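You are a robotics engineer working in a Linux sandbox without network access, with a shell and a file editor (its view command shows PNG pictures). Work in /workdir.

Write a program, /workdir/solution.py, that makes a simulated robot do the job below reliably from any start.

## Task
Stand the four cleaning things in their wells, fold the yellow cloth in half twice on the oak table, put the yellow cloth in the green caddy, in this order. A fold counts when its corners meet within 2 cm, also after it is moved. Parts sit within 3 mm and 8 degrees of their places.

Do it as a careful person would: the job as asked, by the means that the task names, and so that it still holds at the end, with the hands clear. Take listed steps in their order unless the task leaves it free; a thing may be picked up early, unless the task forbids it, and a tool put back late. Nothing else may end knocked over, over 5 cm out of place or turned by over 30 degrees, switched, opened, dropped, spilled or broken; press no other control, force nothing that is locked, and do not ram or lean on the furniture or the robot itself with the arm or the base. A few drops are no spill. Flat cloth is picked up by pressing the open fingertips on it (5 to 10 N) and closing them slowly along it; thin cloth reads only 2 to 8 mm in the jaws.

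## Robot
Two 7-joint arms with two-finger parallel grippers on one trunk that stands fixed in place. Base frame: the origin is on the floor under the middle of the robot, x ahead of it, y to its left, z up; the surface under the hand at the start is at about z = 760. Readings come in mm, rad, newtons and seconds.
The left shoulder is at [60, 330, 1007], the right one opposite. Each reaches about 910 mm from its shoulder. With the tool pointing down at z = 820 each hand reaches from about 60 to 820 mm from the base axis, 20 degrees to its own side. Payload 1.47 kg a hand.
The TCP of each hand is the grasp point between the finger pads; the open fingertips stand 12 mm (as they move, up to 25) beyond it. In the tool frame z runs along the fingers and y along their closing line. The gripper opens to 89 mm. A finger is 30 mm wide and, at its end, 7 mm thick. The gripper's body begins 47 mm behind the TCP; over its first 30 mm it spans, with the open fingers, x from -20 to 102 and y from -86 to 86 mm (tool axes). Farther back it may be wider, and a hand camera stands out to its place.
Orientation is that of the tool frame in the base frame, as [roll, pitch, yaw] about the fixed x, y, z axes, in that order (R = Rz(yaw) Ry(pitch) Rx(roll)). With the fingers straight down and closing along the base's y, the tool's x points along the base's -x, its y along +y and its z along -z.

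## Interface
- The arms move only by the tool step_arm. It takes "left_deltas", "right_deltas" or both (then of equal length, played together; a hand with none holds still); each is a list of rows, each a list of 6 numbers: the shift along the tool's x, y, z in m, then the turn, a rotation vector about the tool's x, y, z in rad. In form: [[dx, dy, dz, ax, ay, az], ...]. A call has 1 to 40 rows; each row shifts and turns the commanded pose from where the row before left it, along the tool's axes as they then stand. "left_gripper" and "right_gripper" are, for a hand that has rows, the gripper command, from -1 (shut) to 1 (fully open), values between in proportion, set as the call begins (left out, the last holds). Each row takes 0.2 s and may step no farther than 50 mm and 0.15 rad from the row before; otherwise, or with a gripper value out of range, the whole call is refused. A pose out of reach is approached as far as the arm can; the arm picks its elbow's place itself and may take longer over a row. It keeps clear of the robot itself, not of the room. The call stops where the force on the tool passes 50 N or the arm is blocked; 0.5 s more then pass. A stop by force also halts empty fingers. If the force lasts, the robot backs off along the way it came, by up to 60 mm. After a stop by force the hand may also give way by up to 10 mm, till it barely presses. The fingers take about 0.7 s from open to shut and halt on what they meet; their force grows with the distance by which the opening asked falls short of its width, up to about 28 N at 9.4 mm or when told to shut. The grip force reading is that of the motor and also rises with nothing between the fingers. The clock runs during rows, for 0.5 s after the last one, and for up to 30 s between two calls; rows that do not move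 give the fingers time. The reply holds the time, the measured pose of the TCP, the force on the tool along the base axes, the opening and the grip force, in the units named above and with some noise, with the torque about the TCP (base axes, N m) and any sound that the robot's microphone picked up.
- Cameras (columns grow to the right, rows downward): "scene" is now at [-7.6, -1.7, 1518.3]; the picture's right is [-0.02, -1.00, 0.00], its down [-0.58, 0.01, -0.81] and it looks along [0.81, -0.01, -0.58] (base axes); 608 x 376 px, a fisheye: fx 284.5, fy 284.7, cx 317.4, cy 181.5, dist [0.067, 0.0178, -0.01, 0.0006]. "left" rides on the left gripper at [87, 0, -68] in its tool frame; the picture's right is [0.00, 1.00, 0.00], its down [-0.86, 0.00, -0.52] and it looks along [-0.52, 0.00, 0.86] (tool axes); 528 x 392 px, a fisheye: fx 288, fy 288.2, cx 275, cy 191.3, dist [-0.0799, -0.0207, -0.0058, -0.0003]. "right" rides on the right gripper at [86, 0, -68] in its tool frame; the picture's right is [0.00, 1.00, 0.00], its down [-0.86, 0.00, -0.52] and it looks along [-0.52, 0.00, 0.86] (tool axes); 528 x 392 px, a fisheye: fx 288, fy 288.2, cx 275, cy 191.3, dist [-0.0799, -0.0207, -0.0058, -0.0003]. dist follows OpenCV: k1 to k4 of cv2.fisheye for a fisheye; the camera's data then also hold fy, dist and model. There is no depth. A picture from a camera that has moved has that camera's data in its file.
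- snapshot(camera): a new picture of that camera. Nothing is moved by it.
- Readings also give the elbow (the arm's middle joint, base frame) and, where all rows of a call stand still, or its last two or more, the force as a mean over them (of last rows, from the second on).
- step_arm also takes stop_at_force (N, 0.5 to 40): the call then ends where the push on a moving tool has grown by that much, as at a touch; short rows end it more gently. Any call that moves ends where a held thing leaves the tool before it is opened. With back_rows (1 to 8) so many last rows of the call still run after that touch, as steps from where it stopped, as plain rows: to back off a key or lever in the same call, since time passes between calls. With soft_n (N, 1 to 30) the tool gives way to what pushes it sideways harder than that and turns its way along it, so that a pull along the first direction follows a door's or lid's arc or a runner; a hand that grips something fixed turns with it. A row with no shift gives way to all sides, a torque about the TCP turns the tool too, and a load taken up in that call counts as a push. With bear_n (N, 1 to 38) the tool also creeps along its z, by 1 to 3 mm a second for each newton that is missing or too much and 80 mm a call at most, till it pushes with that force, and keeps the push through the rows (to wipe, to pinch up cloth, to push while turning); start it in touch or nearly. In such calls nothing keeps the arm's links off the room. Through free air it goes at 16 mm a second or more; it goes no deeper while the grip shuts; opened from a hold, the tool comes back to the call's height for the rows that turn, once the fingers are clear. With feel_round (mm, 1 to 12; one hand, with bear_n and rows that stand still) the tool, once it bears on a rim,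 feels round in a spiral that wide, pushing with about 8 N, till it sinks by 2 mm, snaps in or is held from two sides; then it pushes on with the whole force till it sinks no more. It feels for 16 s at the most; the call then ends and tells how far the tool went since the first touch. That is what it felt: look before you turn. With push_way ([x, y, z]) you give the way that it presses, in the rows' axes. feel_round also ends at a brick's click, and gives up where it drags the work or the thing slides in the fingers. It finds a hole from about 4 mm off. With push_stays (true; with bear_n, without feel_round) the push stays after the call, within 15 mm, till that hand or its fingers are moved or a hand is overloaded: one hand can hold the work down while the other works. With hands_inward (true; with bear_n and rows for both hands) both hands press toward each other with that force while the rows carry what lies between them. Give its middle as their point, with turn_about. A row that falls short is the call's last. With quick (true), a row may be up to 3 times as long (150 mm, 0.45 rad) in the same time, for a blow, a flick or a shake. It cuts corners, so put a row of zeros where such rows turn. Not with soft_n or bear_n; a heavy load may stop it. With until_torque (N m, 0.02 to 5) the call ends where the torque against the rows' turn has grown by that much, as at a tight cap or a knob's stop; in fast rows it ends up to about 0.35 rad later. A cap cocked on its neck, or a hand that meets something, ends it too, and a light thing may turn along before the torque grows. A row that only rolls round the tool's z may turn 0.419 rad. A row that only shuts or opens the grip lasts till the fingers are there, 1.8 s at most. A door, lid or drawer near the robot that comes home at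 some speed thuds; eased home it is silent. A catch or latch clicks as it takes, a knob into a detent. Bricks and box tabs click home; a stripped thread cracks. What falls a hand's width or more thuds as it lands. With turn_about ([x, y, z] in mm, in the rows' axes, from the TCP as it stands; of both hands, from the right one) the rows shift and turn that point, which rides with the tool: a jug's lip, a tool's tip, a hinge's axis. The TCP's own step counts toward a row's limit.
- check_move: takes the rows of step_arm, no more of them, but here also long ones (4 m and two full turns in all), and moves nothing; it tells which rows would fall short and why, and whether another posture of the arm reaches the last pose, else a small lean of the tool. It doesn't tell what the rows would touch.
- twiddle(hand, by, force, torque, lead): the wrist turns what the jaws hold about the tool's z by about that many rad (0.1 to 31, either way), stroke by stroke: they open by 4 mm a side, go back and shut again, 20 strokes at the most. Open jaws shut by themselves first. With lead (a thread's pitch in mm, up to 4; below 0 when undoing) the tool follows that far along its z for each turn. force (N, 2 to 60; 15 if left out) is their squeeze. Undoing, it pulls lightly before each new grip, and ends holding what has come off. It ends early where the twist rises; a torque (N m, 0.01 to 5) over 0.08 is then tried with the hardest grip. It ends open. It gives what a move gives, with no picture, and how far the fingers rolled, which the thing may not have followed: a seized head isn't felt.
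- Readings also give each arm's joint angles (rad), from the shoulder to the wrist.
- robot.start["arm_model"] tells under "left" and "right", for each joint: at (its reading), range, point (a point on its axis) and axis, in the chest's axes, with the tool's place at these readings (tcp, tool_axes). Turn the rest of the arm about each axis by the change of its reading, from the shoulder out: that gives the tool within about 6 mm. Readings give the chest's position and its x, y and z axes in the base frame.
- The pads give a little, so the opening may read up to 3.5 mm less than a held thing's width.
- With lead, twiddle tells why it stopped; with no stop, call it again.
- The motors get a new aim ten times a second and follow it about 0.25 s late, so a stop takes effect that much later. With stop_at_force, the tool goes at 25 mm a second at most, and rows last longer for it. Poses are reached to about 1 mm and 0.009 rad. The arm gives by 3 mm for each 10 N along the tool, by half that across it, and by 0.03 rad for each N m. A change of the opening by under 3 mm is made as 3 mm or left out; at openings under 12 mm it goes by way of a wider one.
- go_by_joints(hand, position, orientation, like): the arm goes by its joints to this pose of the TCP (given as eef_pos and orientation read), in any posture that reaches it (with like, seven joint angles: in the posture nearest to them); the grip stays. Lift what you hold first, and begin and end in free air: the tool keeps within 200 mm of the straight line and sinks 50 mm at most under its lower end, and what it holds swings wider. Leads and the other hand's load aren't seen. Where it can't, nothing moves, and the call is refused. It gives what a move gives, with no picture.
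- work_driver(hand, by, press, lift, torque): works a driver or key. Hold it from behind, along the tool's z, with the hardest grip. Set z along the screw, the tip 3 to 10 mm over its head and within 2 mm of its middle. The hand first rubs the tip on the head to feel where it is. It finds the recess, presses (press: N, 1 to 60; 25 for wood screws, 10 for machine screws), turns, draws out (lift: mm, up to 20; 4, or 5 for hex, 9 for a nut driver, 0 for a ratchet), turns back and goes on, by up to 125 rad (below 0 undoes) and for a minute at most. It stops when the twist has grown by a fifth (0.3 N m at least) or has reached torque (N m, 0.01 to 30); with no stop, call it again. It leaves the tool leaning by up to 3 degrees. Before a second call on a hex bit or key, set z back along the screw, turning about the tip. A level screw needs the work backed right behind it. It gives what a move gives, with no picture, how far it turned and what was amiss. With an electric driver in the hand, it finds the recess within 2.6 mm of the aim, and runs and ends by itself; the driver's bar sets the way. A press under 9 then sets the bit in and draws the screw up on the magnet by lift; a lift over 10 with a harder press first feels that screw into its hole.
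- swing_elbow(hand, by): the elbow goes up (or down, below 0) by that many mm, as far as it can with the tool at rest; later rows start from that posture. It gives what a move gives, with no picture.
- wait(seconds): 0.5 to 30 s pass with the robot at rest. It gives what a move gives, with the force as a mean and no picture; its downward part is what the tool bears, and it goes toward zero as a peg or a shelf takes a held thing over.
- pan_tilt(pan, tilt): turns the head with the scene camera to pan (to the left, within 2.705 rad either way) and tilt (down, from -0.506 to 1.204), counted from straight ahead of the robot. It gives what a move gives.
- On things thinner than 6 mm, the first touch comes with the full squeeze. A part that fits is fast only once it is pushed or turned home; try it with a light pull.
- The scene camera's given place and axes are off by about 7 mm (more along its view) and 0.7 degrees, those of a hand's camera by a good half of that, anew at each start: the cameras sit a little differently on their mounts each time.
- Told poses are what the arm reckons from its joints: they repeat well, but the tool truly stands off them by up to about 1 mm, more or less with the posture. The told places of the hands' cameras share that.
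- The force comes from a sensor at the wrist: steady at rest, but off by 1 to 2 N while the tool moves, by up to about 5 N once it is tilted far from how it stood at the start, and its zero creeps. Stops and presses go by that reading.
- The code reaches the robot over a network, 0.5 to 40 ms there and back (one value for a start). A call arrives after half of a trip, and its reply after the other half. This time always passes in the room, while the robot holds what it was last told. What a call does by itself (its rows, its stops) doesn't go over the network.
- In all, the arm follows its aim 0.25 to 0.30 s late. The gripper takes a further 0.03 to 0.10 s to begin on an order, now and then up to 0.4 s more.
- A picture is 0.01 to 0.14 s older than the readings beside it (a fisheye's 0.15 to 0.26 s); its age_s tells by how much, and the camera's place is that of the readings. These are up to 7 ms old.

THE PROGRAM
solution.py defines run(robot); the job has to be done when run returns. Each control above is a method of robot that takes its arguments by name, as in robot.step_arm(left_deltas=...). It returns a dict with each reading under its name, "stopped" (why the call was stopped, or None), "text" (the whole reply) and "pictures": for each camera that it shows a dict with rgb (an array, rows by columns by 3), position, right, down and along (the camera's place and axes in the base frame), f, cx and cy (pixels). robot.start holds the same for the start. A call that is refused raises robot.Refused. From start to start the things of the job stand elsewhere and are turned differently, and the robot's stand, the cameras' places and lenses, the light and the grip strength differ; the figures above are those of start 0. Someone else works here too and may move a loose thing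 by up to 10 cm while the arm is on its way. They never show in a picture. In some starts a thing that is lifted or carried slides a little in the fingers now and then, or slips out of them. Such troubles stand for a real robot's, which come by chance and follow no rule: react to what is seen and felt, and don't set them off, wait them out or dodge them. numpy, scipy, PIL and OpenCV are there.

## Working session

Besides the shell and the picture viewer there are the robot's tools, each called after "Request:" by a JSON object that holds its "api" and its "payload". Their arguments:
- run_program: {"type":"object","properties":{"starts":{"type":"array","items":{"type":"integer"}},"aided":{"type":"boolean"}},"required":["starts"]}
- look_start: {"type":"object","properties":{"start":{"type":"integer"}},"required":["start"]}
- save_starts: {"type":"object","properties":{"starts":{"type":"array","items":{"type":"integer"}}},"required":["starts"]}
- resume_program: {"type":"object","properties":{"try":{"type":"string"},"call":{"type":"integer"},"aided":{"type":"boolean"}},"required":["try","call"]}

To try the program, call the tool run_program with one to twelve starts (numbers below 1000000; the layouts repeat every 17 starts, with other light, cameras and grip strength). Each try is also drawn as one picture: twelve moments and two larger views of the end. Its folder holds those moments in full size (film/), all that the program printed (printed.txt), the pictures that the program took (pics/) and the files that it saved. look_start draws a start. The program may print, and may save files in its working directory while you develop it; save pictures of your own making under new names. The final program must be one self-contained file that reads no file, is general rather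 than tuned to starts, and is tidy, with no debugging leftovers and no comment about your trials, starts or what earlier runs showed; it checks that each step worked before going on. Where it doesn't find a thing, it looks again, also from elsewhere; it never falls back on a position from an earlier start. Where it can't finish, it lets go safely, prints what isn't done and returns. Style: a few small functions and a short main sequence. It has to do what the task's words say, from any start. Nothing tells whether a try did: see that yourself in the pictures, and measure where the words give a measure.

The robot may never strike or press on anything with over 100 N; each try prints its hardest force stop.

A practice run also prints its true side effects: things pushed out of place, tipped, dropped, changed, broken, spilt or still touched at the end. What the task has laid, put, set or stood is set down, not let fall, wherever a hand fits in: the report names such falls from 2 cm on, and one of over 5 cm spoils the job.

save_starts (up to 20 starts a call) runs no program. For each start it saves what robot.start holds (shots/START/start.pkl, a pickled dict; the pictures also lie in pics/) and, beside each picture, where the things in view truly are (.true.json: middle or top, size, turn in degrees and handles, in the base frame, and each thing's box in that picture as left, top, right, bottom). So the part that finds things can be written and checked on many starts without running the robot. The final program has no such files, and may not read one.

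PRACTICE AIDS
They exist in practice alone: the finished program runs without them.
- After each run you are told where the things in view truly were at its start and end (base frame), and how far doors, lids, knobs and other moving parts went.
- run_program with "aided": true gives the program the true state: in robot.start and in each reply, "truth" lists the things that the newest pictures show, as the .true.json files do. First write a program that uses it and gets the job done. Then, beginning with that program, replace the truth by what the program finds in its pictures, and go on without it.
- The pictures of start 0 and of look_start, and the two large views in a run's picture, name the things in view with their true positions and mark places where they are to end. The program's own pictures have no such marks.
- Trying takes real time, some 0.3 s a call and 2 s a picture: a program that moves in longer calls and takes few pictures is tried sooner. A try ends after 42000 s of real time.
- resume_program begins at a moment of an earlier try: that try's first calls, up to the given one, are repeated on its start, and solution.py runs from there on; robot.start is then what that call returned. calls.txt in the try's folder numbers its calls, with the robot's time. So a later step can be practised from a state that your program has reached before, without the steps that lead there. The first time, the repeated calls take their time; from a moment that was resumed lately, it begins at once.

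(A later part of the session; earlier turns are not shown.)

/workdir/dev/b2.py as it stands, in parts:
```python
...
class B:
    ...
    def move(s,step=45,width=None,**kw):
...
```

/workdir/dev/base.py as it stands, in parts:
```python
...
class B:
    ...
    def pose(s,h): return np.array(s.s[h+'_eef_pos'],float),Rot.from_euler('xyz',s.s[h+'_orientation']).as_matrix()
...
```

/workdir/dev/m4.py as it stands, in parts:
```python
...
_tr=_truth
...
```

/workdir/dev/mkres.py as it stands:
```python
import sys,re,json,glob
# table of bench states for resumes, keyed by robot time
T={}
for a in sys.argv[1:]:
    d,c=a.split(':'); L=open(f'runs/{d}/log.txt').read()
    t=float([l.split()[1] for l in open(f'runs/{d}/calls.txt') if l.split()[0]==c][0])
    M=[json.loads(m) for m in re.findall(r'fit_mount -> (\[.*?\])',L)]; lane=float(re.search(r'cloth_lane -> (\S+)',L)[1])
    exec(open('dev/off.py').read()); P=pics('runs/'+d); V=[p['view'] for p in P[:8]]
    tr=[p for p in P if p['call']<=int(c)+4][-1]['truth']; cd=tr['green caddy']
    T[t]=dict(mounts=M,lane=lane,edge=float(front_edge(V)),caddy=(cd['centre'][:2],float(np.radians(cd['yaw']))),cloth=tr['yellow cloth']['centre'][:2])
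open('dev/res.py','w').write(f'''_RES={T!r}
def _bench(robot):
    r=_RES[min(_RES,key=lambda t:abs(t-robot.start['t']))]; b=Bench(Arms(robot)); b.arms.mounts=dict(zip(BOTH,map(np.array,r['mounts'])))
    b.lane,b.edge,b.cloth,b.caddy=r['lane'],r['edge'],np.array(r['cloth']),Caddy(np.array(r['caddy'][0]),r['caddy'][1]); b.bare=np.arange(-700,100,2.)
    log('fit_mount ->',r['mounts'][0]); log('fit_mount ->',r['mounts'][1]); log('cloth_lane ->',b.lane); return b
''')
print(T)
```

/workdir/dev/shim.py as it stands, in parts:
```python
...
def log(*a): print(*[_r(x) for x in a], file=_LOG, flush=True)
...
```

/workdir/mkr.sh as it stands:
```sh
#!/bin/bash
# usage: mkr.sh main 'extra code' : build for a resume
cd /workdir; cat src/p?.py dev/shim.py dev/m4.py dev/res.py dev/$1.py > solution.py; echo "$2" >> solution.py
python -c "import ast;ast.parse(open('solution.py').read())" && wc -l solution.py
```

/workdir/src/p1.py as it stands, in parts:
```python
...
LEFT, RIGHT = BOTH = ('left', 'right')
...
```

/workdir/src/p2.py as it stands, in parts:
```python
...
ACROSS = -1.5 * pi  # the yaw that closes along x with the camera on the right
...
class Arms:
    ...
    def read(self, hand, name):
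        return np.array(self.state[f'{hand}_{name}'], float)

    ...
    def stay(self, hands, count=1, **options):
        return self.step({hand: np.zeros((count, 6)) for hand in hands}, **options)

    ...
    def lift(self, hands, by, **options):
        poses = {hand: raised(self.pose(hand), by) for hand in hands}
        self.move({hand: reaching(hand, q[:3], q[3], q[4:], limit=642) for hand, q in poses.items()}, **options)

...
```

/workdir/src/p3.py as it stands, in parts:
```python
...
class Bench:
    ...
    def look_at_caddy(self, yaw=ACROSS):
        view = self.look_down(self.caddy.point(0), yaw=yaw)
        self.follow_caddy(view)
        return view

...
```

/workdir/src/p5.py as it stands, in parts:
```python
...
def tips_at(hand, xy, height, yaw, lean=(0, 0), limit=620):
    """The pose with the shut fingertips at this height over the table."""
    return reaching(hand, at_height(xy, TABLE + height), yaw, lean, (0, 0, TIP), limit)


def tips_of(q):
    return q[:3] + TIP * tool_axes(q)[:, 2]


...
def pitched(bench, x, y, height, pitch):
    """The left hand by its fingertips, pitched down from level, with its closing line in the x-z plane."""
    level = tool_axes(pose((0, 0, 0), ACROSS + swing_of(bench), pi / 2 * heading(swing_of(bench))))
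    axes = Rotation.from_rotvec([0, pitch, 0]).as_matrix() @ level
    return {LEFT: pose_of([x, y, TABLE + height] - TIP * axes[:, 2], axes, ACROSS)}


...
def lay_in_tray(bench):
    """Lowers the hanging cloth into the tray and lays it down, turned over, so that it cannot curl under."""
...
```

View /workdir/v/a.png

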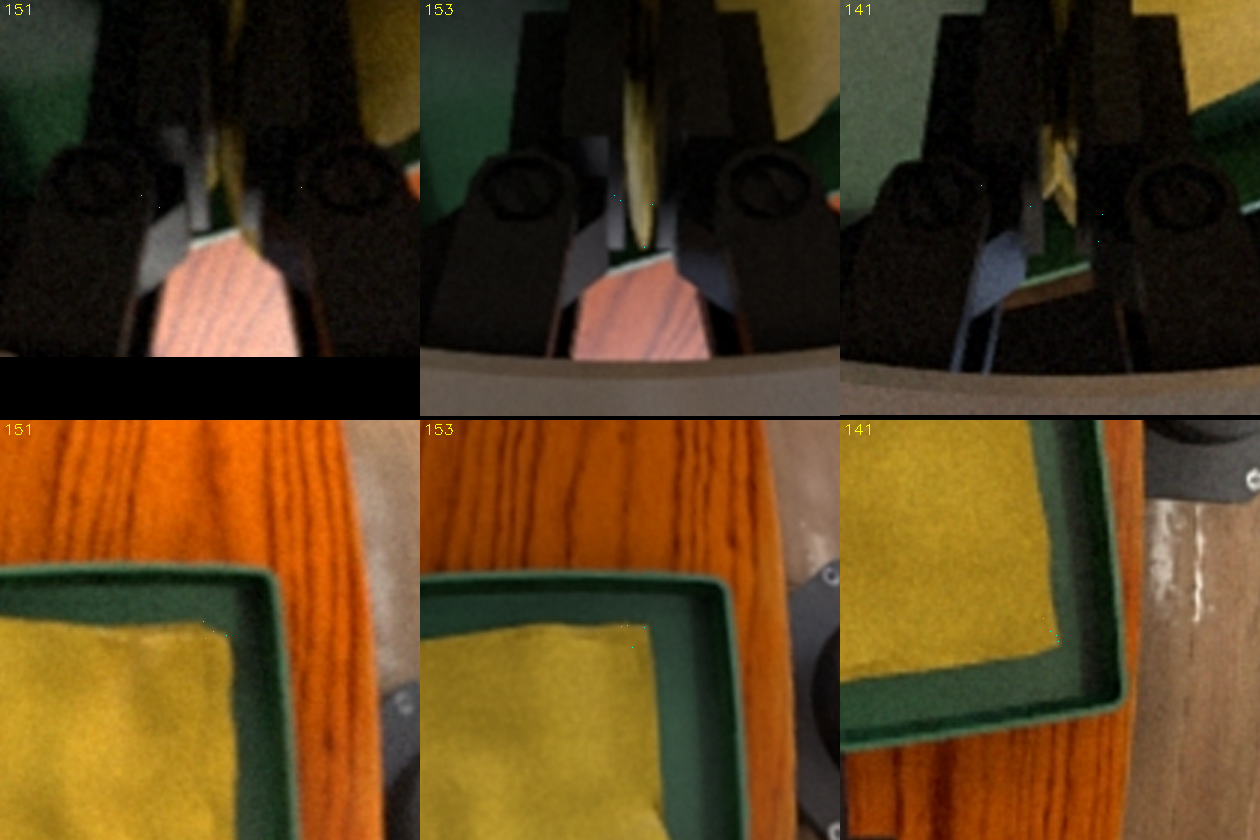

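```bash
cd /workdir && python dev/offs.py 66 60 57 | cut -c1-200; sed -n '/fold_again/,$p' runs/066_start151/log.txt | cut -c1-170 | head -30
```

```text
start legs(L,R)    w       | f1: 3-0    2-1  | fold2 rel 1: 2 / 3 / 0   | stack edge rel 1 (same frame) w | final rel 1  max
141 1x[117.1, 115.3] 4.4 4.0 |   0  -6    4  -6|   6   4    7  -1    7  -3|   6   3    6   1    6  -1|4.4|  10   5    8   5    7   4 max 11
144 0x                       |
151 1x[118.8, 114.9] 3.6 3.6 |   1  -6    5  -6|   5   7    5  -2    6  -3|   5   5    6   0    5   1|4.0 4.4|  12   6    7   9    4  13 max 23
152 1x[116.3, 114.0] 4.4 3.2 |   3  -6    3  -8|   6   4   10  -1    9  -3|   7   4   10   0    9  -2|4.4|   5  10   -3  15   -2  13 max 17
153 1x[116.3, 115.6] 4.1 4.1 |   3  -4    6  -9|   8   7   10  -3    9  -5|   8   7   10  -2    9  -5|4.3|   7  11   -0  12   -2  12 max 15
154 3x[118.7, 110.7] 3.9 3.6 |   2  -3   28 -18|  15  28   15  23   14  20|  15  24   16  23   13  23|3.9 4.5|  29  12   23  14   24  12 max 33
156 3x[116.7, 115.3] 4.2 4.2 |   2  -2    3  -3|   2   3    6  -3    4  -5|   2   2    6  -2    4  -3|4.6|   5   2    4   5    2   3 max 8
157 1x[116.8, 114.9] 4.5 3.5 |   4  -4    7  -9|   8   7   10  -2    8  -5|   8   8   11  -2    8  -5|4.5|   8  12    4  12    8   4 max 15
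158 1x[116.7, 114.5] 4.5 3.8 |  -4 -13    5  -7|   7   6    1  -8    7  -5|   6   7    1  -7    7  -4|4.5|   7   7    0   2    8   9 max 18
159 1x[116.3, 114.5] 4.4 3.9 |  -2  -9    6  -6|   4   7    6  -1    4  -9|   5   7    5   0    4  -8|4.4|   4   7    2   8   -1   7 max 14
163 1x[118.7, 115.8] 4.3 3.1 |   0  -7    4  -9|   6   6    8  -2    9  -3|   6   5    7  -2    9  -3|4.3|   2   9    1  11    1  11 max 14
164 5x[115.9, 115.7] 3.9 2.3 |   2  -6    5  -7|   6   5    6  -3    2  -3|   5   2    5  -1    2   0|4.4|   8   6    3   5    1   5 max 12
136 1x[116.4, 113.7] 4.3 3.6 |   3  -3    6  -9|   8   7    8   0    6  -3|   8   6    8   0    5  -2|4.3|  12   9    6   9    7   9 max 15
138 1x[117.0, 115.7] 3.5 4.1 |   1  -4    5  -6|   5   5    5   6    4   6|   5   6    5   8    3   9|4.3|   9   9   10   9   10   6 max 15
140 1x[116.6, 115.1] 3.6 4.0 |   0  -5    6  -7|   7   5    2   7    1   8|   7   6    1   7   -0  10|4.4|  13  12   15   6   16   5 max 19
141 1x[117.2, 114.0] 3.6 3.2 |   2  -5    2  -8|
143 1x[116.1, 115.5] 4.0 3.2 |   2  -3    5  -8|   7   6    2   3    1   1|   6   6    1   3   -0   2|4.5|  10   8    6   5    6   3 max 13
144 0x                       |
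145 1x[117.1, 115.6] 3.9 3.1 |   2  -4    3  -7|   6   5    4   2    4   0|   5   5    4   3    3   1|4.5|   7   8    8   5   10   5 max 14
148 1x[114.1, 115.4] 3.6 4.0 |  -1  -5    5  -6|   6   6    5  11    6  10|   6   8    4  12    5  14|4.0 4.3|   8  11   11   7   14   7 max 19
149 1x[118.0, 115.8] 3.7 4.1 |   2  -4    6  -5|   4   5    2   8    0   7|   4   6    2   9   -0   8|4.4|   5   5    8   2    9   1 max 9
150 1x[116.4, 115.7] 3.5 4.0 |   2  -4    5  -7|   6   5    9   5    7   4|   6   8    9   6    6   8|4.0 4.5|   8   6    7   9    8   7 max 12
107 1x[117.4, 115.2] 4.4 4.1 | -23 -38    0  -9|   9   2  -21 -33   11  -8|   8   3  -20 -34   10  -6|4.4|  10   7  -28 -15    5  10 max 45
111 2x[117.6, 116.3] 4.0 4.0 | -10 -12    4  -4|   4   4    5 -10    4  -6|   4   3    5  -5    4  -1|4.3|   9   4    1   6   -2   7 max 14
112 1x[118.2, 113.8] 3.6 4.4 |   1  -6   18 -25|  23  25   27  18   27  17|  22  24   26  16   26  15|4.8|  22  19   12  25    9  26 max 33
114 1x[117.5, 115.7] 3.5 3.5 |   0  -4    3  -7|   4   5    2   4    2   3|   5   5    2   4    3   5|4.4|   6  10    4   7    7   6 max 12
115 1x[116.8, 114.8] 3.6 4.1 |   2  -5    4  -9|   7   5    7   2    6   1|   8   5    7   3    6   2|4.3|   2  10    0   9    3   6 max 11
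116 1x[117.1, 114.3] 3.6 3.1 |   3  -2    5  -7|   5   6    8   6    7   3|   5   6    8   6    6   2|4.4|  11   4    9   7    7   5 max 12
121 1x[116.3, 115.1] 3.6 4.0 |   2  -2    4  -7|   6   6   11  -4    9  -7|   5   4   11  -2    7  -2|4.0 4.4|   9   4    2  12    1  12 max 14
132 1x[117.0, 115.4] 3.6 3.6 |   2  -5    8  -8|   6   7    3  -1    3  -4|   6   4    4  -1    3  -3|4.0 4.4|  10   7    0   5   -3   8 max 13
133 1x[116.6, 115.7] 4.0 4.0 |   3  -4    6  -7|   7   6    9   2    8  -1|   7   6    9   3    8   0|4.5|  10   6    7   9    7   8 max 12
 94 2x[118.6, 116.7] 4.0 3.2 |   1  -8    5  -8|   7   6    3   1    2   1|   8   6    3   1    2   2|4.5|   8   9    7   6    6   4 max 14
fold_again -> None T [[593, -132, 767], [587, -129, 761], [592, -122, 763], [592, -131, 764]] gaps [3, 9, 9, 9] max 11 0.24 c 213 t 330.1
check_fold -> [[520.8, -191.6], 0.0, [151.0, 145.0]] c 216 t 332.0
slide -> None T [[426, -118, 768], [424, -123, 760], [417, -118, 761], [425, -118, 764]] gaps [4, 9, 10, 9] max 11 0.25 c 220 t 340.6
square_up -> [418.0, -117.9] T [[426, -118, 768], [424, -123, 760], [417, -118, 761], [425, -118, 764]] gaps [4, 9, 10, 9] max 11 0.25 c 223 t 344.8
   shut 4.0 27.5
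   ! call 238 [] stopped in row 2 (right hand): the held thing left the tool; the commanded pose is now the measured one r[510.9, -192.6, 847.2] F[-0.5, 0.2, -0.8] w76.0 
slide -> None T [[455, -117, 767], [452, -123, 761], [446, -118, 763], [454, -117, 764]] gaps [3, 8, 9, 8] max 10 0.25 c 239 t 376.1
slide -> None T [[415, -117, 766], [416, -122, 753], [411, -117, 752], [416, -116, 762]] gaps [4, 7, 14, 11] max 15 0.25 c 247 t 389.3
square_up -> [414.4, -116.0] T [[415, -117, 766], [416, -122, 753], [411, -117, 752], [416, -116, 762]] gaps [4, 7, 14, 11] max 15 0.25 c 253 t 395.4
   shut 4.4 27.6
scoop -> [437.0, -168.0, 24.5] T [[426, -120, 796], [416, -126, 772], [410, -123, 772], [425, -118, 791]] gaps [5, 7, 27, 25] max 29 0.24 w 4.4 0.0 c 259 t 406.9
   lay [572.0, 46.0] -87.0 [0.1, 0.4, -0.3]
   follow False [0.42, -0.98] -0.01
   lay [572.0, 46.0] -87.0 [-0.1, 0.3, -0.1]
   lay [572.0, 46.0] -87.0 [0.2, 0.4, 2.5]
   lay [572.0, 46.0] -87.0 [0.1, 0.4, 0.0]
   follow False [0.81, -0.79] -0.01
check_fold -> [[570.0, 11.2], 0.0, [142.0, 156.0]] c 272 t 435.3
put_in_caddy -> None T [[511, -62, 767], [514, -49, 786], [502, -56, 768], [507, -58, 767]] gaps [6, 23, 23, 5] max 23 0.24 c 272 t 435.3
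FINAL T [[511, -62, 767], [514, -49, 786], [502, -56, 768], [507, -58, 767]] gaps [6, 23, 23, 5] max 23 0.24 ['T', [572.0, 46.0], 4.76]
END t 435.3 wall 980
```

```bash
cd /workdir
for d in 066_start151 060_start148 060_start150 057_start121 057_start132; do echo $d; sed -n '/fold_again ->/,$p' runs/$d/log.txt | grep -m1 -B1 "shut" | cut -c1-150; done; cat dev/r7.py; sed -n 222,231p runs/066_start151/calls.txt; grep draw_taut runs/057_start112/log.txt
```

```text
066_start151
square_up -> [418.0, -117.9] T [[426, -118, 768], [424, -123, 760], [417, -118, 761], [425, -118, 764]] gaps [4, 9, 10, 9] max 11 0.25 c 223 t 344.8
   shut 4.0 27.5
060_start148
square_up -> [414.7, -194.8] T [[414, -195, 769], [425, -200, 761], [419, -195, 762], [414, -196, 766]] gaps [3, 8, 14, 6] max 14 0.24 c 231 t 350.0
   shut 4.0 27.7
060_start150
square_up -> [365.9, -164.8] T [[368, -169, 770], [373, -176, 761], [368, -170, 767], [368, -167, 769]] gaps [2, 10, 12, 4] max 13 0.24 c 224 t 358.0
   shut 4.0 27.6
057_start121
square_up -> [416.4, -160.2] T [[428, -159, 768], [423, -167, 759], [417, -161, 759], [427, -157, 767]] gaps [2, 8, 13, 13] max 14 0.25 c 237 t 354.7
   shut 4.0 27.9
057_start132
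square_up -> [369.5, -151.5] T [[382, -155, 767], [377, -158, 761], [370, -151, 762], [378, -155, 764]] gaps [5, 10, 8, 9] max 14 0.25 c 264 t 394.8
   shut 4.0 28.3
def _body(robot):
    bench=_bench(robot); put_in_caddy(bench); log('FINAL',*_tr('overlook',[]),*_tr('caddy',[]))
222 344.8 s wait
223 344.8 s snapshot
224 347.4 s step_arm
225 348.8 s go_by_joints
226 351.4 s step_arm
227 356.2 s step_arm
228 357.1 s step_arm
229 358.3 s step_arm
230 359.5 s step_arm
231 364.4 s step_arm
draw_taut -> 274.5 T [[499, -61, 790], [482, -320, 801], [498, -348, 1030], [500, -56, 1029]] gaps [239, 231, 260, 292] max 374 0.07 w 2.8 2.4 c 158 t 246.9
draw_taut -> 281.5 T [[600, -60, 799], [582, -340, 808], [592, -361, 819], [607, -66, 803]] gaps [10, 26, 281, 296] max 302 0.08 w 3.6 4.4 c 185 t 288.4
```

```bash
cd /workdir && python dev/mkres.py 066_start151:229 060_start148:237 060_start150:230 057_start121:243 057_start132:270 066_start154:244 057_start112:185 > /dev/null
cat > dev/r8.py <<'E'
def _body(robot):
    bench=_bench(robot); x,y=tips_of(bench.arms.pose(LEFT))[:2]; log('held',*_tr('overlook',[]),bench.arms.read(LEFT,'grip_width'))
    bench.arms.move(*(pitched(bench, x + on, y, height, pitch)
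                      for on, height, pitch in ((5, 60, .7), (35, 130, 1.2), (55, 200, 1.4))), stride=25)
    log('lifted',*_tr('overlook',[]),bench.arms.read(LEFT,'grip_width'))
    lay_in_tray(bench); bench.look_at_caddy(); log('FINAL',*_tr('overlook',[]),*_tr('caddy',[]))
E
./mkr.sh r8 ''
```

```text
1431 solution.py
```

Request:
{"api": "resume_program", "payload": {"try": "066_start151", "call": 229, "aided": true}}

```text
start 151: the program ran to its end; ended at 388 s after 13 calls; force stops 0; side effects: none; picture: runs/067_start151/film.png
truly, at the start (base frame, mm): green caddy middle [571.0, 46.0, 773.0], turned -87.0 degrees; screen spray middle [623.0, 341.0, 818.0], turned 77.0 degrees; alcohol bottle middle [567.0, 255.0, 805.0], turned 153.0 degrees; swab tube middle [761.0, 267.0, 804.0], turned -140.0 degrees; lens brush middle [802.0, 322.0, 805.0], turned -115.0 degrees; yellow cloth middle [579.0, -235.0, 776.0], its own corners [[555.0, -160.0, 761.0], [535.0, -248.0, 761.0], [624.0, -363.0, 761.0], [650.0, -136.0, 761.0]], 29% lying open; green caddy top [573.0, 17.0, 764.0], turned -87.0 degrees
truly, at the end (base frame, mm): green caddy middle [572.0, 46.0, 773.0], turned -87.0 degrees; screen spray middle [635.0, 143.0, 822.0], turned 75.0 degrees; alcohol bottle middle [579.0, 140.0, 809.0], turned -133.0 degrees; swab tube middle [531.0, 138.0, 808.0], turned -131.0 degrees; lens brush middle [490.0, 137.0, 809.0], turned 168.0 degrees; yellow cloth middle [582.0, 11.0, 773.0], its own corners [[523.0, -63.0, 765.0], [526.0, -54.0, 771.0], [519.0, -63.0, 768.0], [523.0, -62.0, 767.0]], 24% lying open; oak table top [970.0, -420.0, 760.0], turned -90.0 degrees; green caddy top [574.0, 17.0, 764.0], turned -87.0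 degrees; cover screw middle [615.0, -738.0, 799.0], turned -94.0 degrees; cover screw middle [655.0, -741.0, 799.0], turned -94.0 degrees; mains connector middle [765.0, 73.0, 767.0], turned 0.0 degrees; fan tester switch middle [755.0, -42.0, 788.0], turned to -9.0 degrees (shut -9.0, open 9.0); parts dish middle [765.0, -590.0, 770.0], turned -90.0 degrees; brick cover middle [630.0, -815.0, 797.0], turned -94.0 degrees; cross screwdriver middle [505.0, -830.0, 775.0], turned -88.0 degrees; fan tester middle [790.0, -50.0, 776.0], turned -90.0 degrees
truly, parts that move: current dial turns from 0 (shut) to 240 (open) degrees: -0 at the start, -0 to -0 on the way, -0 at the end; blower rotor turns from 0 (shut) to 360 (open) degrees: 0 at the start, 0 to 0 on the way, 0 at the end; fan tester switch turns from -9 (shut) to 9 (open) degrees: -9 at the start, -9 to -9 on the way, -9 at the end; load switch turns from -9 (shut) to 9 (open) degrees: -9 at the start, -9 to -9 on the way, -9 at the end
```

Request:
{"api": "resume_program", "payload": {"try": "060_start148", "call": 237, "aided": true}}

```text
start 148: the program ran to its end; ended at 394 s after 13 calls; force stops 0; side effects: none; picture: runs/068_start148/film.png
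truly, at the start (base frame, mm): green caddy middle [568.0, -21.0, 773.0], turned -81.0 degrees; screen spray middle [751.0, 321.0, 818.0], turned 107.0 degrees; alcohol bottle middle [546.0, 352.0, 805.0], turned 34.0 degrees; swab tube middle [536.0, 206.0, 804.0], turned 127.0 degrees; lens brush middle [669.0, 215.0, 805.0], turned -100.0 degrees; yellow cloth middle [608.0, -329.0, 776.0], its own corners [[602.0, -260.0, 770.0], [571.0, -327.0, 761.0], [608.0, -451.0, 764.0], [700.0, -263.0, 761.0]], 27% lying open; green caddy top [573.0, -50.0, 764.0], turned -81.0 degrees; fan tester switch middle [755.0, -42.0, 788.0], turned to -9.0 degrees (shut -9.0, open 9.0)
truly, at the end (base frame, mm): green caddy middle [569.0, -21.0, 773.0], turned -81.0 degrees; screen spray middle [620.0, 83.0, 822.0], turned 120.0 degrees; alcohol bottle middle [565.0, 73.0, 809.0], turned 40.0 degrees; swab tube middle [518.0, 67.0, 808.0], turned 147.0 degrees; lens brush middle [477.0, 60.0, 809.0], turned -107.0 degrees; yellow cloth middle [582.0, -51.0, 775.0], its own corners [[512.0, -116.0, 765.0], [527.0, -109.0, 773.0], [517.0, -114.0, 769.0], [513.0, -113.0, 767.0]], 23% lying open; oak table top [970.0, -420.0, 760.0], turned -90.0 degrees; green caddy top [573.0, -49.0, 764.0], turned -81.0 degrees; cover screw middle [615.0, -738.0, 799.0], turned -94.0 degrees; cover screw middle [655.0, -741.0, 799.0], turned -94.0 degrees; fan tester switch middle [755.0, -42.0, 788.0], turned to -9.0 degrees (shut -9.0, open 9.0); mains connector middle [765.0, 73.0, 767.0], turned 0.0 degrees; parts dish middle [765.0, -590.0, 770.0], turned -90.0 degrees; fan tester middle [790.0, -50.0, 776.0], turned -90.0 degrees; brick cover middle [630.0, -815.0, 797.0], turned -94.0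 degrees; cross screwdriver middle [505.0, -830.0, 775.0], turned -88.0 degrees
truly, parts that move: fan tester switch turns from -9 (shut) to 9 (open) degrees: -9 at the start, -9 to -9 on the way, -9 at the end; load switch turns from -9 (shut) to 9 (open) degrees: -9 at the start, -9 to -9 on the way, -9 at the end; current dial turns from 0 (shut) to 240 (open) degrees: -0 at the start, -0 to -0 on the way, -0 at the end; blower rotor turns from 0 (shut) to 360 (open) degrees: 0 at the start, 0 to 0 on the way, 0 at the end
```

Request:
{"api": "resume_program", "payload": {"try": "060_start150", "call": 230, "aided": true}}

```text
start 150: the program ran to its end; ended at 394 s after 13 calls; force stops 0; side effects: none; picture: runs/069_start150/film.png
truly, at the start (base frame, mm): green caddy middle [554.0, 6.0, 773.0], turned 180.0 degrees; screen spray middle [444.0, 238.0, 818.0], turned 29.0 degrees; alcohol bottle middle [561.0, 195.0, 805.0], turned -46.0 degrees; swab tube middle [701.0, 206.0, 804.0], turned 26.0 degrees; lens brush middle [645.0, 172.0, 805.0], turned -75.0 degrees; yellow cloth middle [550.0, -303.0, 774.0], its own corners [[583.0, -238.0, 767.0], [514.0, -280.0, 761.0], [488.0, -410.0, 761.0], [656.0, -278.0, 761.0]], 28% lying open; green caddy top [525.0, 6.0, 764.0], turned 180.0 degrees; mains lead middle [879.0, 192.0, 778.0]; fan tester switch middle [705.0, -142.0, 788.0], turned to -9.0 degrees (shut -9.0, open 9.0); mains connector middle [715.0, -27.0, 767.0], turned 0.0 degrees; fan tester middle [740.0, -150.0, 776.0], turned -90.0 degrees; load switch middle [829.0, -19.0, 818.0], turned to -9.0 degrees (shut -9.0, open 9.0)
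truly, at the end (base frame, mm): green caddy middle [554.0, 5.0, 773.0], turned 180.0 degrees; screen spray middle [648.0, -61.0, 822.0], turned -53.0 degrees; alcohol bottle middle [648.0, -7.0, 809.0], turned -121.0 degrees; swab tube middle [649.0, 41.0, 808.0], turned -49.0 degrees; lens brush middle [649.0, 82.0, 809.0], turned 55.0 degrees; yellow cloth middle [532.0, -5.0, 773.0], its own corners [[473.0, 69.0, 768.0], [479.0, 59.0, 772.0], [474.0, 70.0, 770.0], [471.0, 68.0, 769.0]], 23% lying open; green caddy top [525.0, 6.0, 764.0], turned 180.0 degrees; mains connector middle [715.0, -27.0, 767.0], turned 0.0 degrees; parts dish middle [715.0, -690.0, 770.0], turned -90.0 degrees; fan tester switch middle [705.0, -142.0, 788.0], turned to -9.0 degrees (shut -9.0, open 9.0); cover screw middle [565.0, -838.0, 799.0], turned -94.0 degrees; load switch middle [829.0, -19.0, 818.0], turned to -9.0 degrees (shut -9.0, open 9.0); cover screw middle [605.0, -841.0, 799.0], turned -94.0 degrees; current dial middle [827.0, -77.0, 825.0], turned to -0.0 degrees (shut 0.0, open 240.0); fan tester middle [740.0, -150.0, 776.0], turned -90.0 degrees; base cover middle [841.0, -469.0, 800.0], turned -94.0 degrees
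truly, parts that move: fan tester switch turns from -9 (shut) to 9 (open) degrees: -9 at the start, -9 to -9 on the way, -9 at the end; load switch turns from -9 (shut) to 9 (open) degrees: -9 at the start, -9 to -9 on the way, -9 at the end; current dial turns from 0 (shut) to 240 (open) degrees: -0 at the start, -0 to -0 on the way, -0 at the end; power block switch turns from -9 (shut) to 9 (open) degrees: -9 at the start, -9 to -9 on the way, -9 at the end; quiet fan rotor turns from 0 (shut) to 360 (open) degrees: 0 at the start, 0 to 0 on the way, 0 at the end; blower rotor turns from 0 (shut) to 360 (open) degrees: 0 at the start, 0 to 0 on the way, 0 at the end
```

Request:
{"api": "resume_program", "payload": {"try": "057_start121", "call": 243, "aided": true}}

```text
start 121: the program ran to its end; ended at 395 s after 13 calls; force stops 0; side effects: none; picture: runs/070_start121/film.png
truly, at the start (base frame, mm): green caddy middle [591.0, 18.0, 773.0], turned -105.0 degrees; screen spray middle [544.0, 333.0, 818.0], turned 149.0 degrees; alcohol bottle middle [539.0, 224.0, 805.0], turned -149.0 degrees; swab tube middle [726.0, 286.0, 804.0], turned 84.0 degrees; lens brush middle [788.0, 270.0, 805.0], turned -53.0 degrees; yellow cloth middle [547.0, -363.0, 775.0], its own corners [[544.0, -278.0, 767.0], [511.0, -359.0, 761.0], [529.0, -490.0, 761.0], [638.0, -295.0, 761.0]], 29% lying open; green caddy top [584.0, -10.0, 764.0], turned -105.0 degrees
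truly, at the end (base frame, mm): green caddy middle [593.0, 18.0, 773.0], turned -105.0 degrees; screen spray middle [681.0, 92.0, 822.0], turned 127.0 degrees; alcohol bottle middle [628.0, 105.0, 809.0], turned -116.0 degrees; swab tube middle [581.0, 118.0, 808.0], turned 68.0 degrees; lens brush middle [542.0, 129.0, 809.0], turned -97.0 degrees; yellow cloth middle [591.0, -19.0, 777.0], its own corners [[512.0, -50.0, 765.0], [514.0, -38.0, 771.0], [503.0, -41.0, 770.0], [513.0, -52.0, 766.0]], 20% lying open; oak table top [970.0, -470.0, 760.0], turned -90.0 degrees; green caddy top [585.0, -10.0, 764.0], turned -105.0 degrees; mains connector middle [765.0, 23.0, 767.0], turned 0.0 degrees; cover screw middle [615.0, -788.0, 799.0], turned -94.0 degrees; fan tester switch middle [755.0, -92.0, 788.0], turned to -9.0 degrees (shut -9.0, open 9.0); cover screw middle [655.0, -791.0, 799.0], turned -94.0 degrees; parts dish middle [765.0, -640.0, 770.0], turned -90.0 degrees; load switch middle [879.0, 31.0, 818.0], turned to -9.0 degrees (shut -9.0, open 9.0); fan tester middle [790.0, -100.0, 776.0], turned -90.0 degrees; current dial middle [877.0, -27.0, 825.0], turned to -0.0 degrees (shut 0.0, open 240.0)
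truly, parts that move: fan tester switch turns from -9 (shut) to 9 (open) degrees: -9 at the start, -9 to -9 on the way, -9 at the end; load switch turns from -9 (shut) to 9 (open) degrees: -9 at the start, -9 to -9 on the way, -9 at the end; current dial turns from 0 (shut) to 240 (open) degrees: -0 at the start, -0 to -0 on the way, -0 at the end
```

Request:
{"api": "resume_program", "payload": {"try": "057_start132", "call": 270, "aided": true}}

```text
start 132: the program ran to its end; ended at 437 s after 13 calls; force stops 0; side effects: none; picture: runs/071_start132/film.png
truly, at the start (base frame, mm): green caddy middle [546.0, 8.0, 773.0], turned -89.0 degrees; screen spray middle [439.0, 278.0, 818.0], turned 171.0 degrees; alcohol bottle middle [774.0, 129.0, 805.0], turned 175.0 degrees; swab tube middle [584.0, 246.0, 804.0], turned 39.0 degrees; lens brush middle [687.0, 153.0, 805.0], turned -61.0 degrees; yellow cloth middle [590.0, -317.0, 776.0], its own corners [[612.0, -248.0, 761.0], [553.0, -302.0, 761.0], [550.0, -438.0, 761.0], [698.0, -287.0, 761.0]], 27% lying open; green caddy top [546.0, -21.0, 764.0], turned -89.0 degrees; mains connector middle [715.0, 23.0, 767.0], turned 0.0 degrees
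truly, at the end (base frame, mm): green caddy middle [545.0, 9.0, 773.0], turned -89.0 degrees; screen spray middle [609.0, 105.0, 822.0], turned -177.0 degrees; alcohol bottle middle [553.0, 104.0, 809.0], turned -168.0 degrees; swab tube middle [506.0, 102.0, 808.0], turned 48.0 degrees; lens brush middle [464.0, 101.0, 809.0], turned -40.0 degrees; yellow cloth middle [558.0, -23.0, 777.0], its own corners [[489.0, -76.0, 765.0], [485.0, -66.0, 773.0], [479.0, -74.0, 768.0], [490.0, -76.0, 767.0]], 21% lying open; oak table top [920.0, -470.0, 760.0], turned -90.0 degrees; green caddy top [545.0, -20.0, 764.0], turned -89.0 degrees; mains connector middle [715.0, 23.0, 767.0], turned 0.0 degrees; parts dish middle [715.0, -640.0, 770.0], turned -90.0 degrees; cover screw middle [565.0, -788.0, 799.0], turned -94.0 degrees; cover screw middle [605.0, -791.0, 799.0], turned -94.0 degrees; fan tester switch middle [705.0, -92.0, 788.0], turned to -9.0 degrees (shut -9.0, open 9.0); fan tester middle [740.0, -100.0, 776.0], turned -90.0 degrees; load switch middle [829.0, 31.0, 818.0], turned to -9.0 degrees (shut -9.0, open 9.0); current dial middle [827.0, -27.0, 825.0], turned to -0.0 degrees (shut 0.0, open 240.0)
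truly, parts that move: fan tester switch turns from -9 (shut) to 9 (open) degrees: -9 at the start, -9 to -9 on the way, -9 at the end; load switch turns from -9 (shut) to 9 (open) degrees: -9 at the start, -9 to -9 on the way, -9 at the end; current dial turns from 0 (shut) to 240 (open) degrees: -0 at the start, -0 to -0 on the way, -0 at the end; quiet fan rotor turns from 0 (shut) to 360 (open) degrees: 0 at the start, 0 to 0 on the way, 0 at the end; blower rotor turns from 0 (shut) to 360 (open) degrees: 0 at the start, 0 to 0 on the way, 0 at the end
```

```bash
cd /workdir; for d in runs/06[7-9]_* runs/07[01]_*; do echo $d; grep -E "held|lifted|FINAL|XX|EXC" $d/log.txt | cut -c1-150; done
```

```text
runs/067_start151
held T [[434, -119, 791], [426, -126, 772], [420, -121, 773], [433, -119, 787]] gaps [4, 8, 22, 19] max 23 0.24 4.0
lifted T [[505, -121, 966], [485, -124, 966], [486, -119, 969], [501, -120, 964]] gaps [5, 6, 20, 16] max 20 0.09 4.0
FINAL T [[523, -63, 765], [526, -54, 771], [519, -63, 768], [523, -62, 767]] gaps [2, 12, 11, 4] max 12 0.24 T [572.0, 46.0] 4.76
runs/068_start148
held T [[426, -199, 795], [431, -201, 781], [428, -194, 784], [424, -197, 788]] gaps [8, 8, 15, 6] max 15 0.23 4.0
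lifted T [[499, -201, 973], [487, -203, 963], [489, -195, 965], [492, -198, 971]] gaps [8, 8, 16, 7] max 16 0.1 4.0
FINAL T [[512, -116, 765], [527, -109, 773], [517, -114, 769], [513, -113, 767]] gaps [4, 12, 18, 5] max 18 0.23 T [569.0, -21.0] 4.87
runs/069_start150
held T [[376, -170, 787], [381, -176, 781], [375, -170, 784], [375, -168, 786]] gaps [2, 9, 10, 3] max 11 0.24 4.0
lifted T [[441, -171, 970], [437, -177, 965], [437, -171, 970], [439, -168, 971]] gaps [4, 8, 9, 4] max 11 0.11 4.0
FINAL T [[473, 69, 768], [479, 59, 772], [474, 70, 770], [471, 68, 769]] gaps [2, 12, 12, 4] max 12 0.23 T [554.0, 5.0] 3.14
runs/070_start121
held T [[436, -162, 789], [430, -168, 782], [423, -164, 785], [434, -158, 784]] gaps [7, 9, 11, 13] max 14 0.24 4.0
lifted T [[494, -161, 962], [486, -168, 965], [485, -163, 971], [490, -158, 961]] gaps [5, 8, 11, 12] max 13 0.1 3.6
FINAL T [[512, -50, 765], [514, -38, 771], [503, -41, 770], [513, -52, 766]] gaps [2, 11, 14, 15] max 15 0.2 T [593.0, 18.0] 4.45
runs/071_start132
held T [[392, -158, 788], [387, -160, 780], [380, -153, 785], [389, -157, 785]] gaps [4, 11, 10, 10] max 13 0.24 4.0
lifted T [[453, -159, 962], [444, -160, 965], [445, -155, 971], [449, -158, 963]] gaps [4, 8, 10, 9] max 13 0.1 4.0
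FINAL T [[489, -76, 765], [485, -66, 773], [479, -74, 768], [490, -76, 767]] gaps [2, 11, 13, 11] max 13 0.21 T [545.0, 9.0] 4.73
```

```bash
cd /workdir && ls runs | tail -3
cat > dev/r9.py <<'E'
def _body(robot):
    bench=_bench(robot); arms=bench.arms; span=(tips_of(arms.pose(LEFT))-tips_of(arms.pose(RIGHT)))[1]-5.5
    def holding_at(x, span, height):
        return {hand: tips_at(hand, (bench.edge + x, bench.lane + side * span / 2), height, ACROSS)
                for hand, side in zip(BOTH, (1, -1))}
    log('hang',span,*_tr('overlook',[]))
    for stride,way in _WAY:
        arms.move(*(holding_at(x, span+_DS, height) for x, height in way), stride=stride); log('at',way[-1],arms.pose(LEFT),*_tr('overlook',[]))
    arms.stay(BOTH, opening=25); arms.lift(BOTH, 70, stride=25); log('FINAL',*_tr('overlook',[]))
E
./mkr.sh r9 '_DS=0;_WAY=[(15,[(195,140)]),(15,[(195,128)]),(20,[(170,116)]),(20,[(145,105)]),(20,[(118,80)]),(20,[(90,55),(45,8)])]'
```

```text
069_start150
070_start121
071_start132
1434 solution.py
```

Request:
{"api": "resume_program", "payload": {"try": "066_start154", "call": 244, "aided": true}}

```text
start 154: the program ran to its end; ended at 364 s after 8 calls; force stops 0; side effects: none; picture: runs/072_start154/film.png
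truly, at the start (base frame, mm): green caddy middle [561.0, 137.0, 773.0], turned 74.0 degrees; screen spray middle [745.0, 388.0, 818.0], turned -130.0 degrees; alcohol bottle middle [471.0, 366.0, 805.0], turned 39.0 degrees; swab tube middle [521.0, 478.0, 804.0], turned 45.0 degrees; lens brush middle [592.0, 329.0, 805.0], turned -108.0 degrees; yellow cloth middle [640.0, -189.0, 777.0], its own corners [[630.0, -119.0, 775.0], [603.0, -195.0, 761.0], [634.0, -328.0, 761.0], [720.0, -107.0, 761.0]], 31% lying open; green caddy top [569.0, 165.0, 764.0], turned 74.0 degrees
truly, at the end (base frame, mm): green caddy middle [561.0, 137.0, 773.0], turned 74.0 degrees; screen spray middle [472.0, 65.0, 822.0], turned -169.0 degrees; alcohol bottle middle [524.0, 50.0, 809.0], turned 11.0 degrees; swab tube middle [570.0, 37.0, 808.0], turned 6.0 degrees; lens brush middle [609.0, 25.0, 809.0], turned -128.0 degrees; yellow cloth middle [527.0, -225.0, 764.0], its own corners [[596.0, -77.0, 763.0], [566.0, -357.0, 761.0], [593.0, -375.0, 761.0], [599.0, -80.0, 764.0]], 48% lying open; green caddy top [569.0, 165.0, 764.0], turned 74.0 degrees; parts dish middle [765.0, -490.0, 770.0], turned -90.0 degrees; fan tester middle [791.0, 50.0, 776.0], turned -90.0 degrees; cross screwdriver middle [505.0, -730.0, 775.0], turned -88.0 degrees; fan tester battery middle [832.0, 50.0, 771.0], turned -90.0 degrees; brick cover middle [630.0, -715.0, 797.0], turned -94.0 degrees; mains connector middle [765.0, 173.0, 767.0], turned 0.0 degrees; grey power brick middle [630.0, -715.0, 777.0], turned -94.0 degrees; base cover middle [891.0, -269.0, 800.0], turned -94.0 degrees; power brick middle [891.0, -275.0, 780.0], turned -94.0 degrees
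truly, parts that move: fan tester switch turns from -9 (shut) to 9 (open) degrees: -9 at the start, -9 to -9 on the way, -9 at the end; load switch turns from -9 (shut) to 9 (open) degrees: -9 at the start, -9 to -9 on the way, -9 at the end; current dial turns from 0 (shut) to 240 (open) degrees: -0 at the start, -0 to -0 on the way, -0 at the end; quiet fan rotor turns from 0 (shut) to 360 (open) degrees: 0 at the start, 0 to 0 on the way, 0 at the end; blower rotor turns from 0 (shut) to 360 (open) degrees: 0 at the start, 0 to 0 on the way, 0 at the end
```

Request:
{"api": "resume_program", "payload": {"try": "057_start112", "call": 185, "aided": true}}

```text
start 112: the program ran to its end; ended at 298 s after 8 calls; force stops 0; side effects: none; picture: runs/073_start112/film.png
truly, at the start (base frame, mm): green caddy middle [552.0, 147.0, 773.0], turned -91.0 degrees; screen spray middle [729.0, 434.0, 818.0], turned 142.0 degrees; alcohol bottle middle [712.0, 151.0, 805.0], turned 37.0 degrees; swab tube middle [567.0, 341.0, 804.0], turned -79.0 degrees; lens brush middle [691.0, 222.0, 805.0], turned -98.0 degrees; yellow cloth middle [577.0, -186.0, 776.0], its own corners [[580.0, -130.0, 769.0], [535.0, -189.0, 761.0], [580.0, -310.0, 761.0], [661.0, -107.0, 761.0]], 27% lying open; green caddy top [551.0, 118.0, 764.0], turned -91.0 degrees
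truly, at the end (base frame, mm): green caddy middle [554.0, 147.0, 773.0], turned -91.0 degrees; screen spray middle [622.0, 240.0, 822.0], turned 122.0 degrees; alcohol bottle middle [568.0, 241.0, 809.0], turned 51.0 degrees; swab tube middle [519.0, 243.0, 808.0], turned -83.0 degrees; lens brush middle [478.0, 243.0, 809.0], turned 177.0 degrees; yellow cloth middle [522.0, -209.0, 763.0], its own corners [[593.0, -60.0, 761.0], [580.0, -351.0, 761.0], [583.0, -362.0, 761.0], [595.0, -66.0, 763.0]], 47% lying open; green caddy top [553.0, 118.0, 764.0], turned -91.0 degrees; fan tester switch middle [755.0, 8.0, 788.0], turned to -9.0 degrees (shut -9.0, open 9.0); fan tester middle [790.0, 0.0, 776.0], turned -90.0 degrees; mains connector middle [765.0, 123.0, 767.0], turned 0.0 degrees; parts dish middle [765.0, -540.0, 770.0], turned -90.0 degrees; fan tester battery middle [832.0, 0.0, 771.0], turned -90.0 degrees; base cover middle [891.0, -319.0, 800.0], turned -94.0 degrees; power brick middle [891.0, -325.0, 780.0], turned -94.0 degrees; current dial middle [877.0, 73.0, 825.0], turned to -0.0 degrees (shut 0.0, open 240.0); cross screwdriver middle [505.0, -780.0, 775.0], turned -88.0 degrees
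truly, parts that move: fan tester switch turns from -9 (shut) to 9 (open) degrees: -9 at the start, -9 to -9 on the way, -9 at the end; current dial turns from 0 (shut) to 240 (open) degrees: -0 at the start, -0 to -0 on the way, -0 at the end; blower rotor turns from 0 (shut) to 360 (open) degrees: 0 at the start, 0 to 0 on the way, 0 at the end
```

```bash
cd /workdir; for d in $(ls -d runs/* | tail -2); do echo $d; grep -E "hang|^at|FINAL|XX|EXC" $d/log.txt | cut -c1-190; done
```

```text
runs/072_start154
hang 273.9 T [[602, -72, 800], [580, -357, 809], [605, -369, 805], [608, -77, 803]] gaps [8, 28, 286, 292] max 297 0.1
at [195, 140] [628.3, -80.9, 923.9, -4.7, 0.1, -0.1] T [[631, -72, 780], [598, -357, 791], [621, -369, 786], [637, -76, 783]] gaps [8, 26, 287, 293] max 297 0.11
at [195, 128] [626.7, -80.8, 912.0, -4.7, 0.1, -0.1] T [[631, -73, 768], [596, -357, 780], [624, -370, 774], [637, -77, 771]] gaps [8, 31, 286, 293] max 297 0.12
at [170, 116] [604.6, -83.3, 901.4, -4.7, 0.0, -0.0] T [[624, -72, 761], [578, -357, 766], [607, -369, 762], [625, -77, 761]] gaps [5, 32, 289, 293] max 297 0.13
at [145, 105] [579.6, -82.9, 889.5, -4.7, -0.0, 0.0] T [[624, -73, 762], [578, -358, 761], [610, -369, 762], [626, -78, 761]] gaps [5, 34, 289, 291] max 296 0.2
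at [118, 80] [552.8, -82.3, 865.0, -4.7, 0.0, 0.0] T [[622, -74, 762], [579, -358, 761], [612, -371, 761], [624, -79, 762]] gaps [5, 35, 287, 292] max 297 0.28
at [45, 8] [479.2, -84.2, 792.3, -4.7, 0.0, -0.0] T [[597, -77, 763], [565, -356, 761], [592, -376, 761], [599, -80, 764]] gaps [4, 34, 281, 296] max 299 0.43
FINAL T [[596, -77, 763], [566, -357, 761], [593, -375, 761], [599, -80, 764]] gaps [4, 32, 282, 295] max 298 0.48
runs/073_start112
hang 278.3 T [[600, -60, 799], [582, -340, 808], [592, -361, 819], [607, -66, 803]] gaps [10, 26, 281, 296] max 302 0.08
at [195, 140] [627.1, -64.6, 925.0, -4.7, 0.1, -0.0] T [[628, -61, 779], [604, -339, 788], [614, -361, 799], [635, -67, 783]] gaps [10, 27, 279, 295] max 301 0.08
at [195, 128] [626.2, -65.4, 911.2, -4.7, 0.0, -0.0] T [[625, -61, 765], [603, -341, 777], [614, -362, 787], [630, -67, 768]] gaps [8, 26, 281, 296] max 302 0.1
at [170, 116] [602.4, -66.7, 900.8, -4.7, 0.0, 0.0] T [[622, -61, 761], [581, -341, 766], [594, -361, 776], [623, -66, 761]] gaps [5, 26, 283, 297] max 302 0.11
at [145, 105] [577.7, -67.0, 890.6, -4.7, -0.0, -0.0] T [[620, -62, 761], [581, -342, 761], [583, -358, 762], [621, -67, 761]] gaps [5, 16, 283, 293] max 298 0.17
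at [118, 80] [550.7, -66.8, 864.2, -4.7, 0.0, -0.0] T [[617, -63, 761], [593, -352, 761], [599, -364, 761], [618, -68, 762]] gaps [5, 13, 290, 297] max 302 0.25
at [45, 8] [477.5, -67.1, 792.6, -4.7, 0.0, -0.0] T [[593, -60, 761], [578, -352, 761], [581, -363, 761], [595, -66, 763]] gaps [7, 11, 292, 297] max 303 0.43
FINAL T [[593, -60, 761], [580, -351, 761], [583, -362, 761], [595, -66, 763]] gaps [7, 11, 291, 296] max 302 0.47
```

```bash
cd /workdir && python - <<'E'
import glob,re,json,numpy as np
rows=[]
for d in sorted(glob.glob('runs/0[56]*_start*')):
    if int(d[5:8]) not in (50,51,55,57,59,60,66): continue
    try: L=open(d+'/log.txt').read()
    except: continue
    m=re.findall(r'draw_taut.*? T (\[\[.*?\]\])',L); f=re.findall(r'fold_once -> None T (\[\[.*?\]\])',L)
    if len(m)<2 or not f: continue
    s,h,f=[np.array(json.loads(x)) for x in (m[0],m[-1],f[0])]; n=int(d.split('start')[1])
    rows.append((n%17,d[5:8],n,len(re.findall('legs',L)),(s[1]-s[2])[:2].tolist(),(h[1]-h[2]).tolist(),(h[0]-h[3]).tolist(),round(np.linalg.norm(f[1]-f[2])),round(np.linalg.norm(f[0]-f[3]))))
for r in sorted(rows): print('L%d %s %d x%d'%r[:4],*[str(x).replace(' ','') for x in r[4:]])
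E
```

```text
L0 060 136 x1 [-18,33] [-6,11,-4] [-5,4,-2] 11 5
L0 066 153 x1 [-25,33] [-2,11,-2] [-5,4,-1] 11 6
L1 050 69 x1 [-18,35] [-13,9,-3] [-9,5,-3] 8 8
L1 051 86 x2 [-23,30] [-5,8,-3] [-2,1,-2] 8 2
L1 055 103 x1 [-19,33] [-4,13,-1] [-3,4,-2] 13 5
L1 066 154 x3 [-20,31] [-25,12,4] [-6,5,-3] 33 4
L2 050 70 x1 [-22,32] [-6,10,-2] [-12,7,-5] 10 10
L2 051 87 x2 [-26,31] [-5,6,-5] [-4,5,-3] 6 5
L2 055 104 x1 [-22,32] [-15,8,0] [-7,2,-3] 10 6
L2 057 121 x1 [-21,33] [-7,10,-3] [-4,3,-2] 8 5
L2 060 138 x1 [-16,31] [-8,8,-4] [-8,4,-5] 8 6
L3 066 156 x3 [-25,28] [-3,3,-5] [-4,2,-2] 4 3
L4 050 72 x1 [-11,26] [-3,12,-2] [-4,5,-3] 11 5
L4 051 89 x2 [-12,57] [-1,8,-2] [-12,6,-9] 10 7
L4 059 4 x1 [-18,30] [-4,10,-1] [-6,1,-2] 10 2
L4 059 21 x1 [-14,29] [-4,13,0] [-4,6,-4] 13 5
L4 060 140 x1 [-14,29] [-4,9,-2] [-4,6,-4] 9 6
L4 066 157 x1 [-18,24] [-2,12,-1] [-2,4,-2] 11 6
L5 050 73 x1 [-19,33] [-4,11,-2] [-2,5,-2] 11 6
L5 057 107 x1 [-8,39] [-5,11,-4] [1,39,-24] 9 45
L5 059 5 x1 [-14,40] [-8,12,0] [-2,6,-5] 11 7
L5 059 22 x1 [-14,34] [-3,9,-6] [-12,15,-6] 10 16
L5 059 39 x1 [-10,42] [-6,10,-3] [-7,3,-7] 8 5
L5 060 141 x1 [-22,31] [-7,9,-5] [-8,6,-2] 8 7
L5 066 141 x1 [-19,36] [-6,8,-4] [-11,7,-2] 7 10
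L5 066 158 x1 [-20,31] [-14,11,0] [-12,13,-8] 9 16
L6 051 91 x2 [-20,30] [-3,8,-3] [-15,10,-4] 8 19
L6 066 159 x1 [-12,30] [-4,8,-2] [-19,11,-3] 8 18
L7 051 92 x2 [-21,30] [-5,6,-4] [-4,3,-3] 6 3
L7 055 109 x1 [-21,30] [-6,10,-2] [-3,2,-2] 8 4
L7 060 143 x1 [-17,28] [-7,10,-1] [-4,3,-4] 9 4
L8 050 76 x1 [-13,32] [-4,11,-1] [-1,2,-2] 11 4
L8 051 93 x2 [-14,31] [-6,8,-3] [-3,3,-4] 6 4
L8 055 110 x1 [-15,28] [-11,10,1] [-3,3,-2] 9 5
L9 050 77 x1 [-12,55] [-3,7,-4] [-28,22,-16] 7 36
L9 057 94 x2 [-12,59] [-7,9,-2] [-28,10,-15] 9 11
L9 057 111 x2 [-17,54] [-3,5,-5] [-22,14,-11] 6 23
L9 059 9 x1 [-15,42] [-6,8,-4] [-2,5,-6] 7 6
L9 059 26 x1 [-16,57] [-3,6,-4] [-17,7,-6] 8 8
L9 059 43 x1 [-21,18] [-5,12,-1] [-4,5,-5] 12 6
L9 060 145 x1 [-15,43] [-5,8,-3] [-2,6,-5] 8 5
L10 050 78 x1 [-17,34] [-3,9,-1] [-7,7,-3] 9 8
L10 051 95 x2 [-16,30] [-5,9,-3] [-5,5,-2] 10 6
L10 057 112 x1 [-16,28] [-10,21,-11] [-7,6,-4] 31 6
L10 066 163 x1 [-17,29] [-7,10,-4] [-14,9,-4] 10 9
L11 051 96 x2 [-21,34] [-4,7,-4] [-6,6,-3] 9 5
L11 055 113 x5 [-20,33] [-9,6,-3] [-5,4,-1] 5 4
L11 066 164 x5 [-23,32] [-6,7,-3] [-11,6,-2] 9 9
L12 051 97 x5 [-18,32] [-6,8,-4] [-8,6,-5] 10 10
L12 057 114 x1 [-16,30] [-6,9,-3] [-13,5,-4] 8 4
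L12 060 148 x1 [-21,31] [-15,8,1] [-4,5,-5] 8 5
L13 050 81 x4 [-15,33] [-6,14,-16] [-4,7,-2] 16 9
L13 051 98 x2 [-16,35] [-5,7,-5] [-1,4,-5] 7 4
L13 057 115 x1 [-11,30] [-6,11,-3] [-5,5,-3] 10 6
L13 057 132 x1 [-15,30] [-2,9,-2] [-2,5,-3] 11 6
L13 060 149 x1 [-24,31] [-11,7,0] [-4,5,-4] 8 5
L14 050 82 x1 [-29,31] [-11,9,1] [-4,8,-2] 9 8
L14 051 99 x4 [-19,29] [-9,7,-4] [-5,4,-4] 5 5
L14 055 116 x1 [-13,32] [-7,9,-1] [-3,2,-4] 9 3
L14 057 116 x1 [-24,33] [-12,9,0] [-6,4,-2] 10 4
L14 057 133 x1 [-15,31] [-4,9,-4] [-7,5,-2] 9 5
L14 060 150 x1 [-28,29] [-14,9,0] [-4,4,-4] 10 5
L15 066 151 x1 [-17,30] [-5,8,-5] [-7,5,-4] 8 7
L16 055 118 x1 [-23,33] [-11,8,-3] [-2,4,-2] 9 4
L16 066 152 x1 [-25,30] [-16,11,-2] [-4,6,-1] 12 7
```

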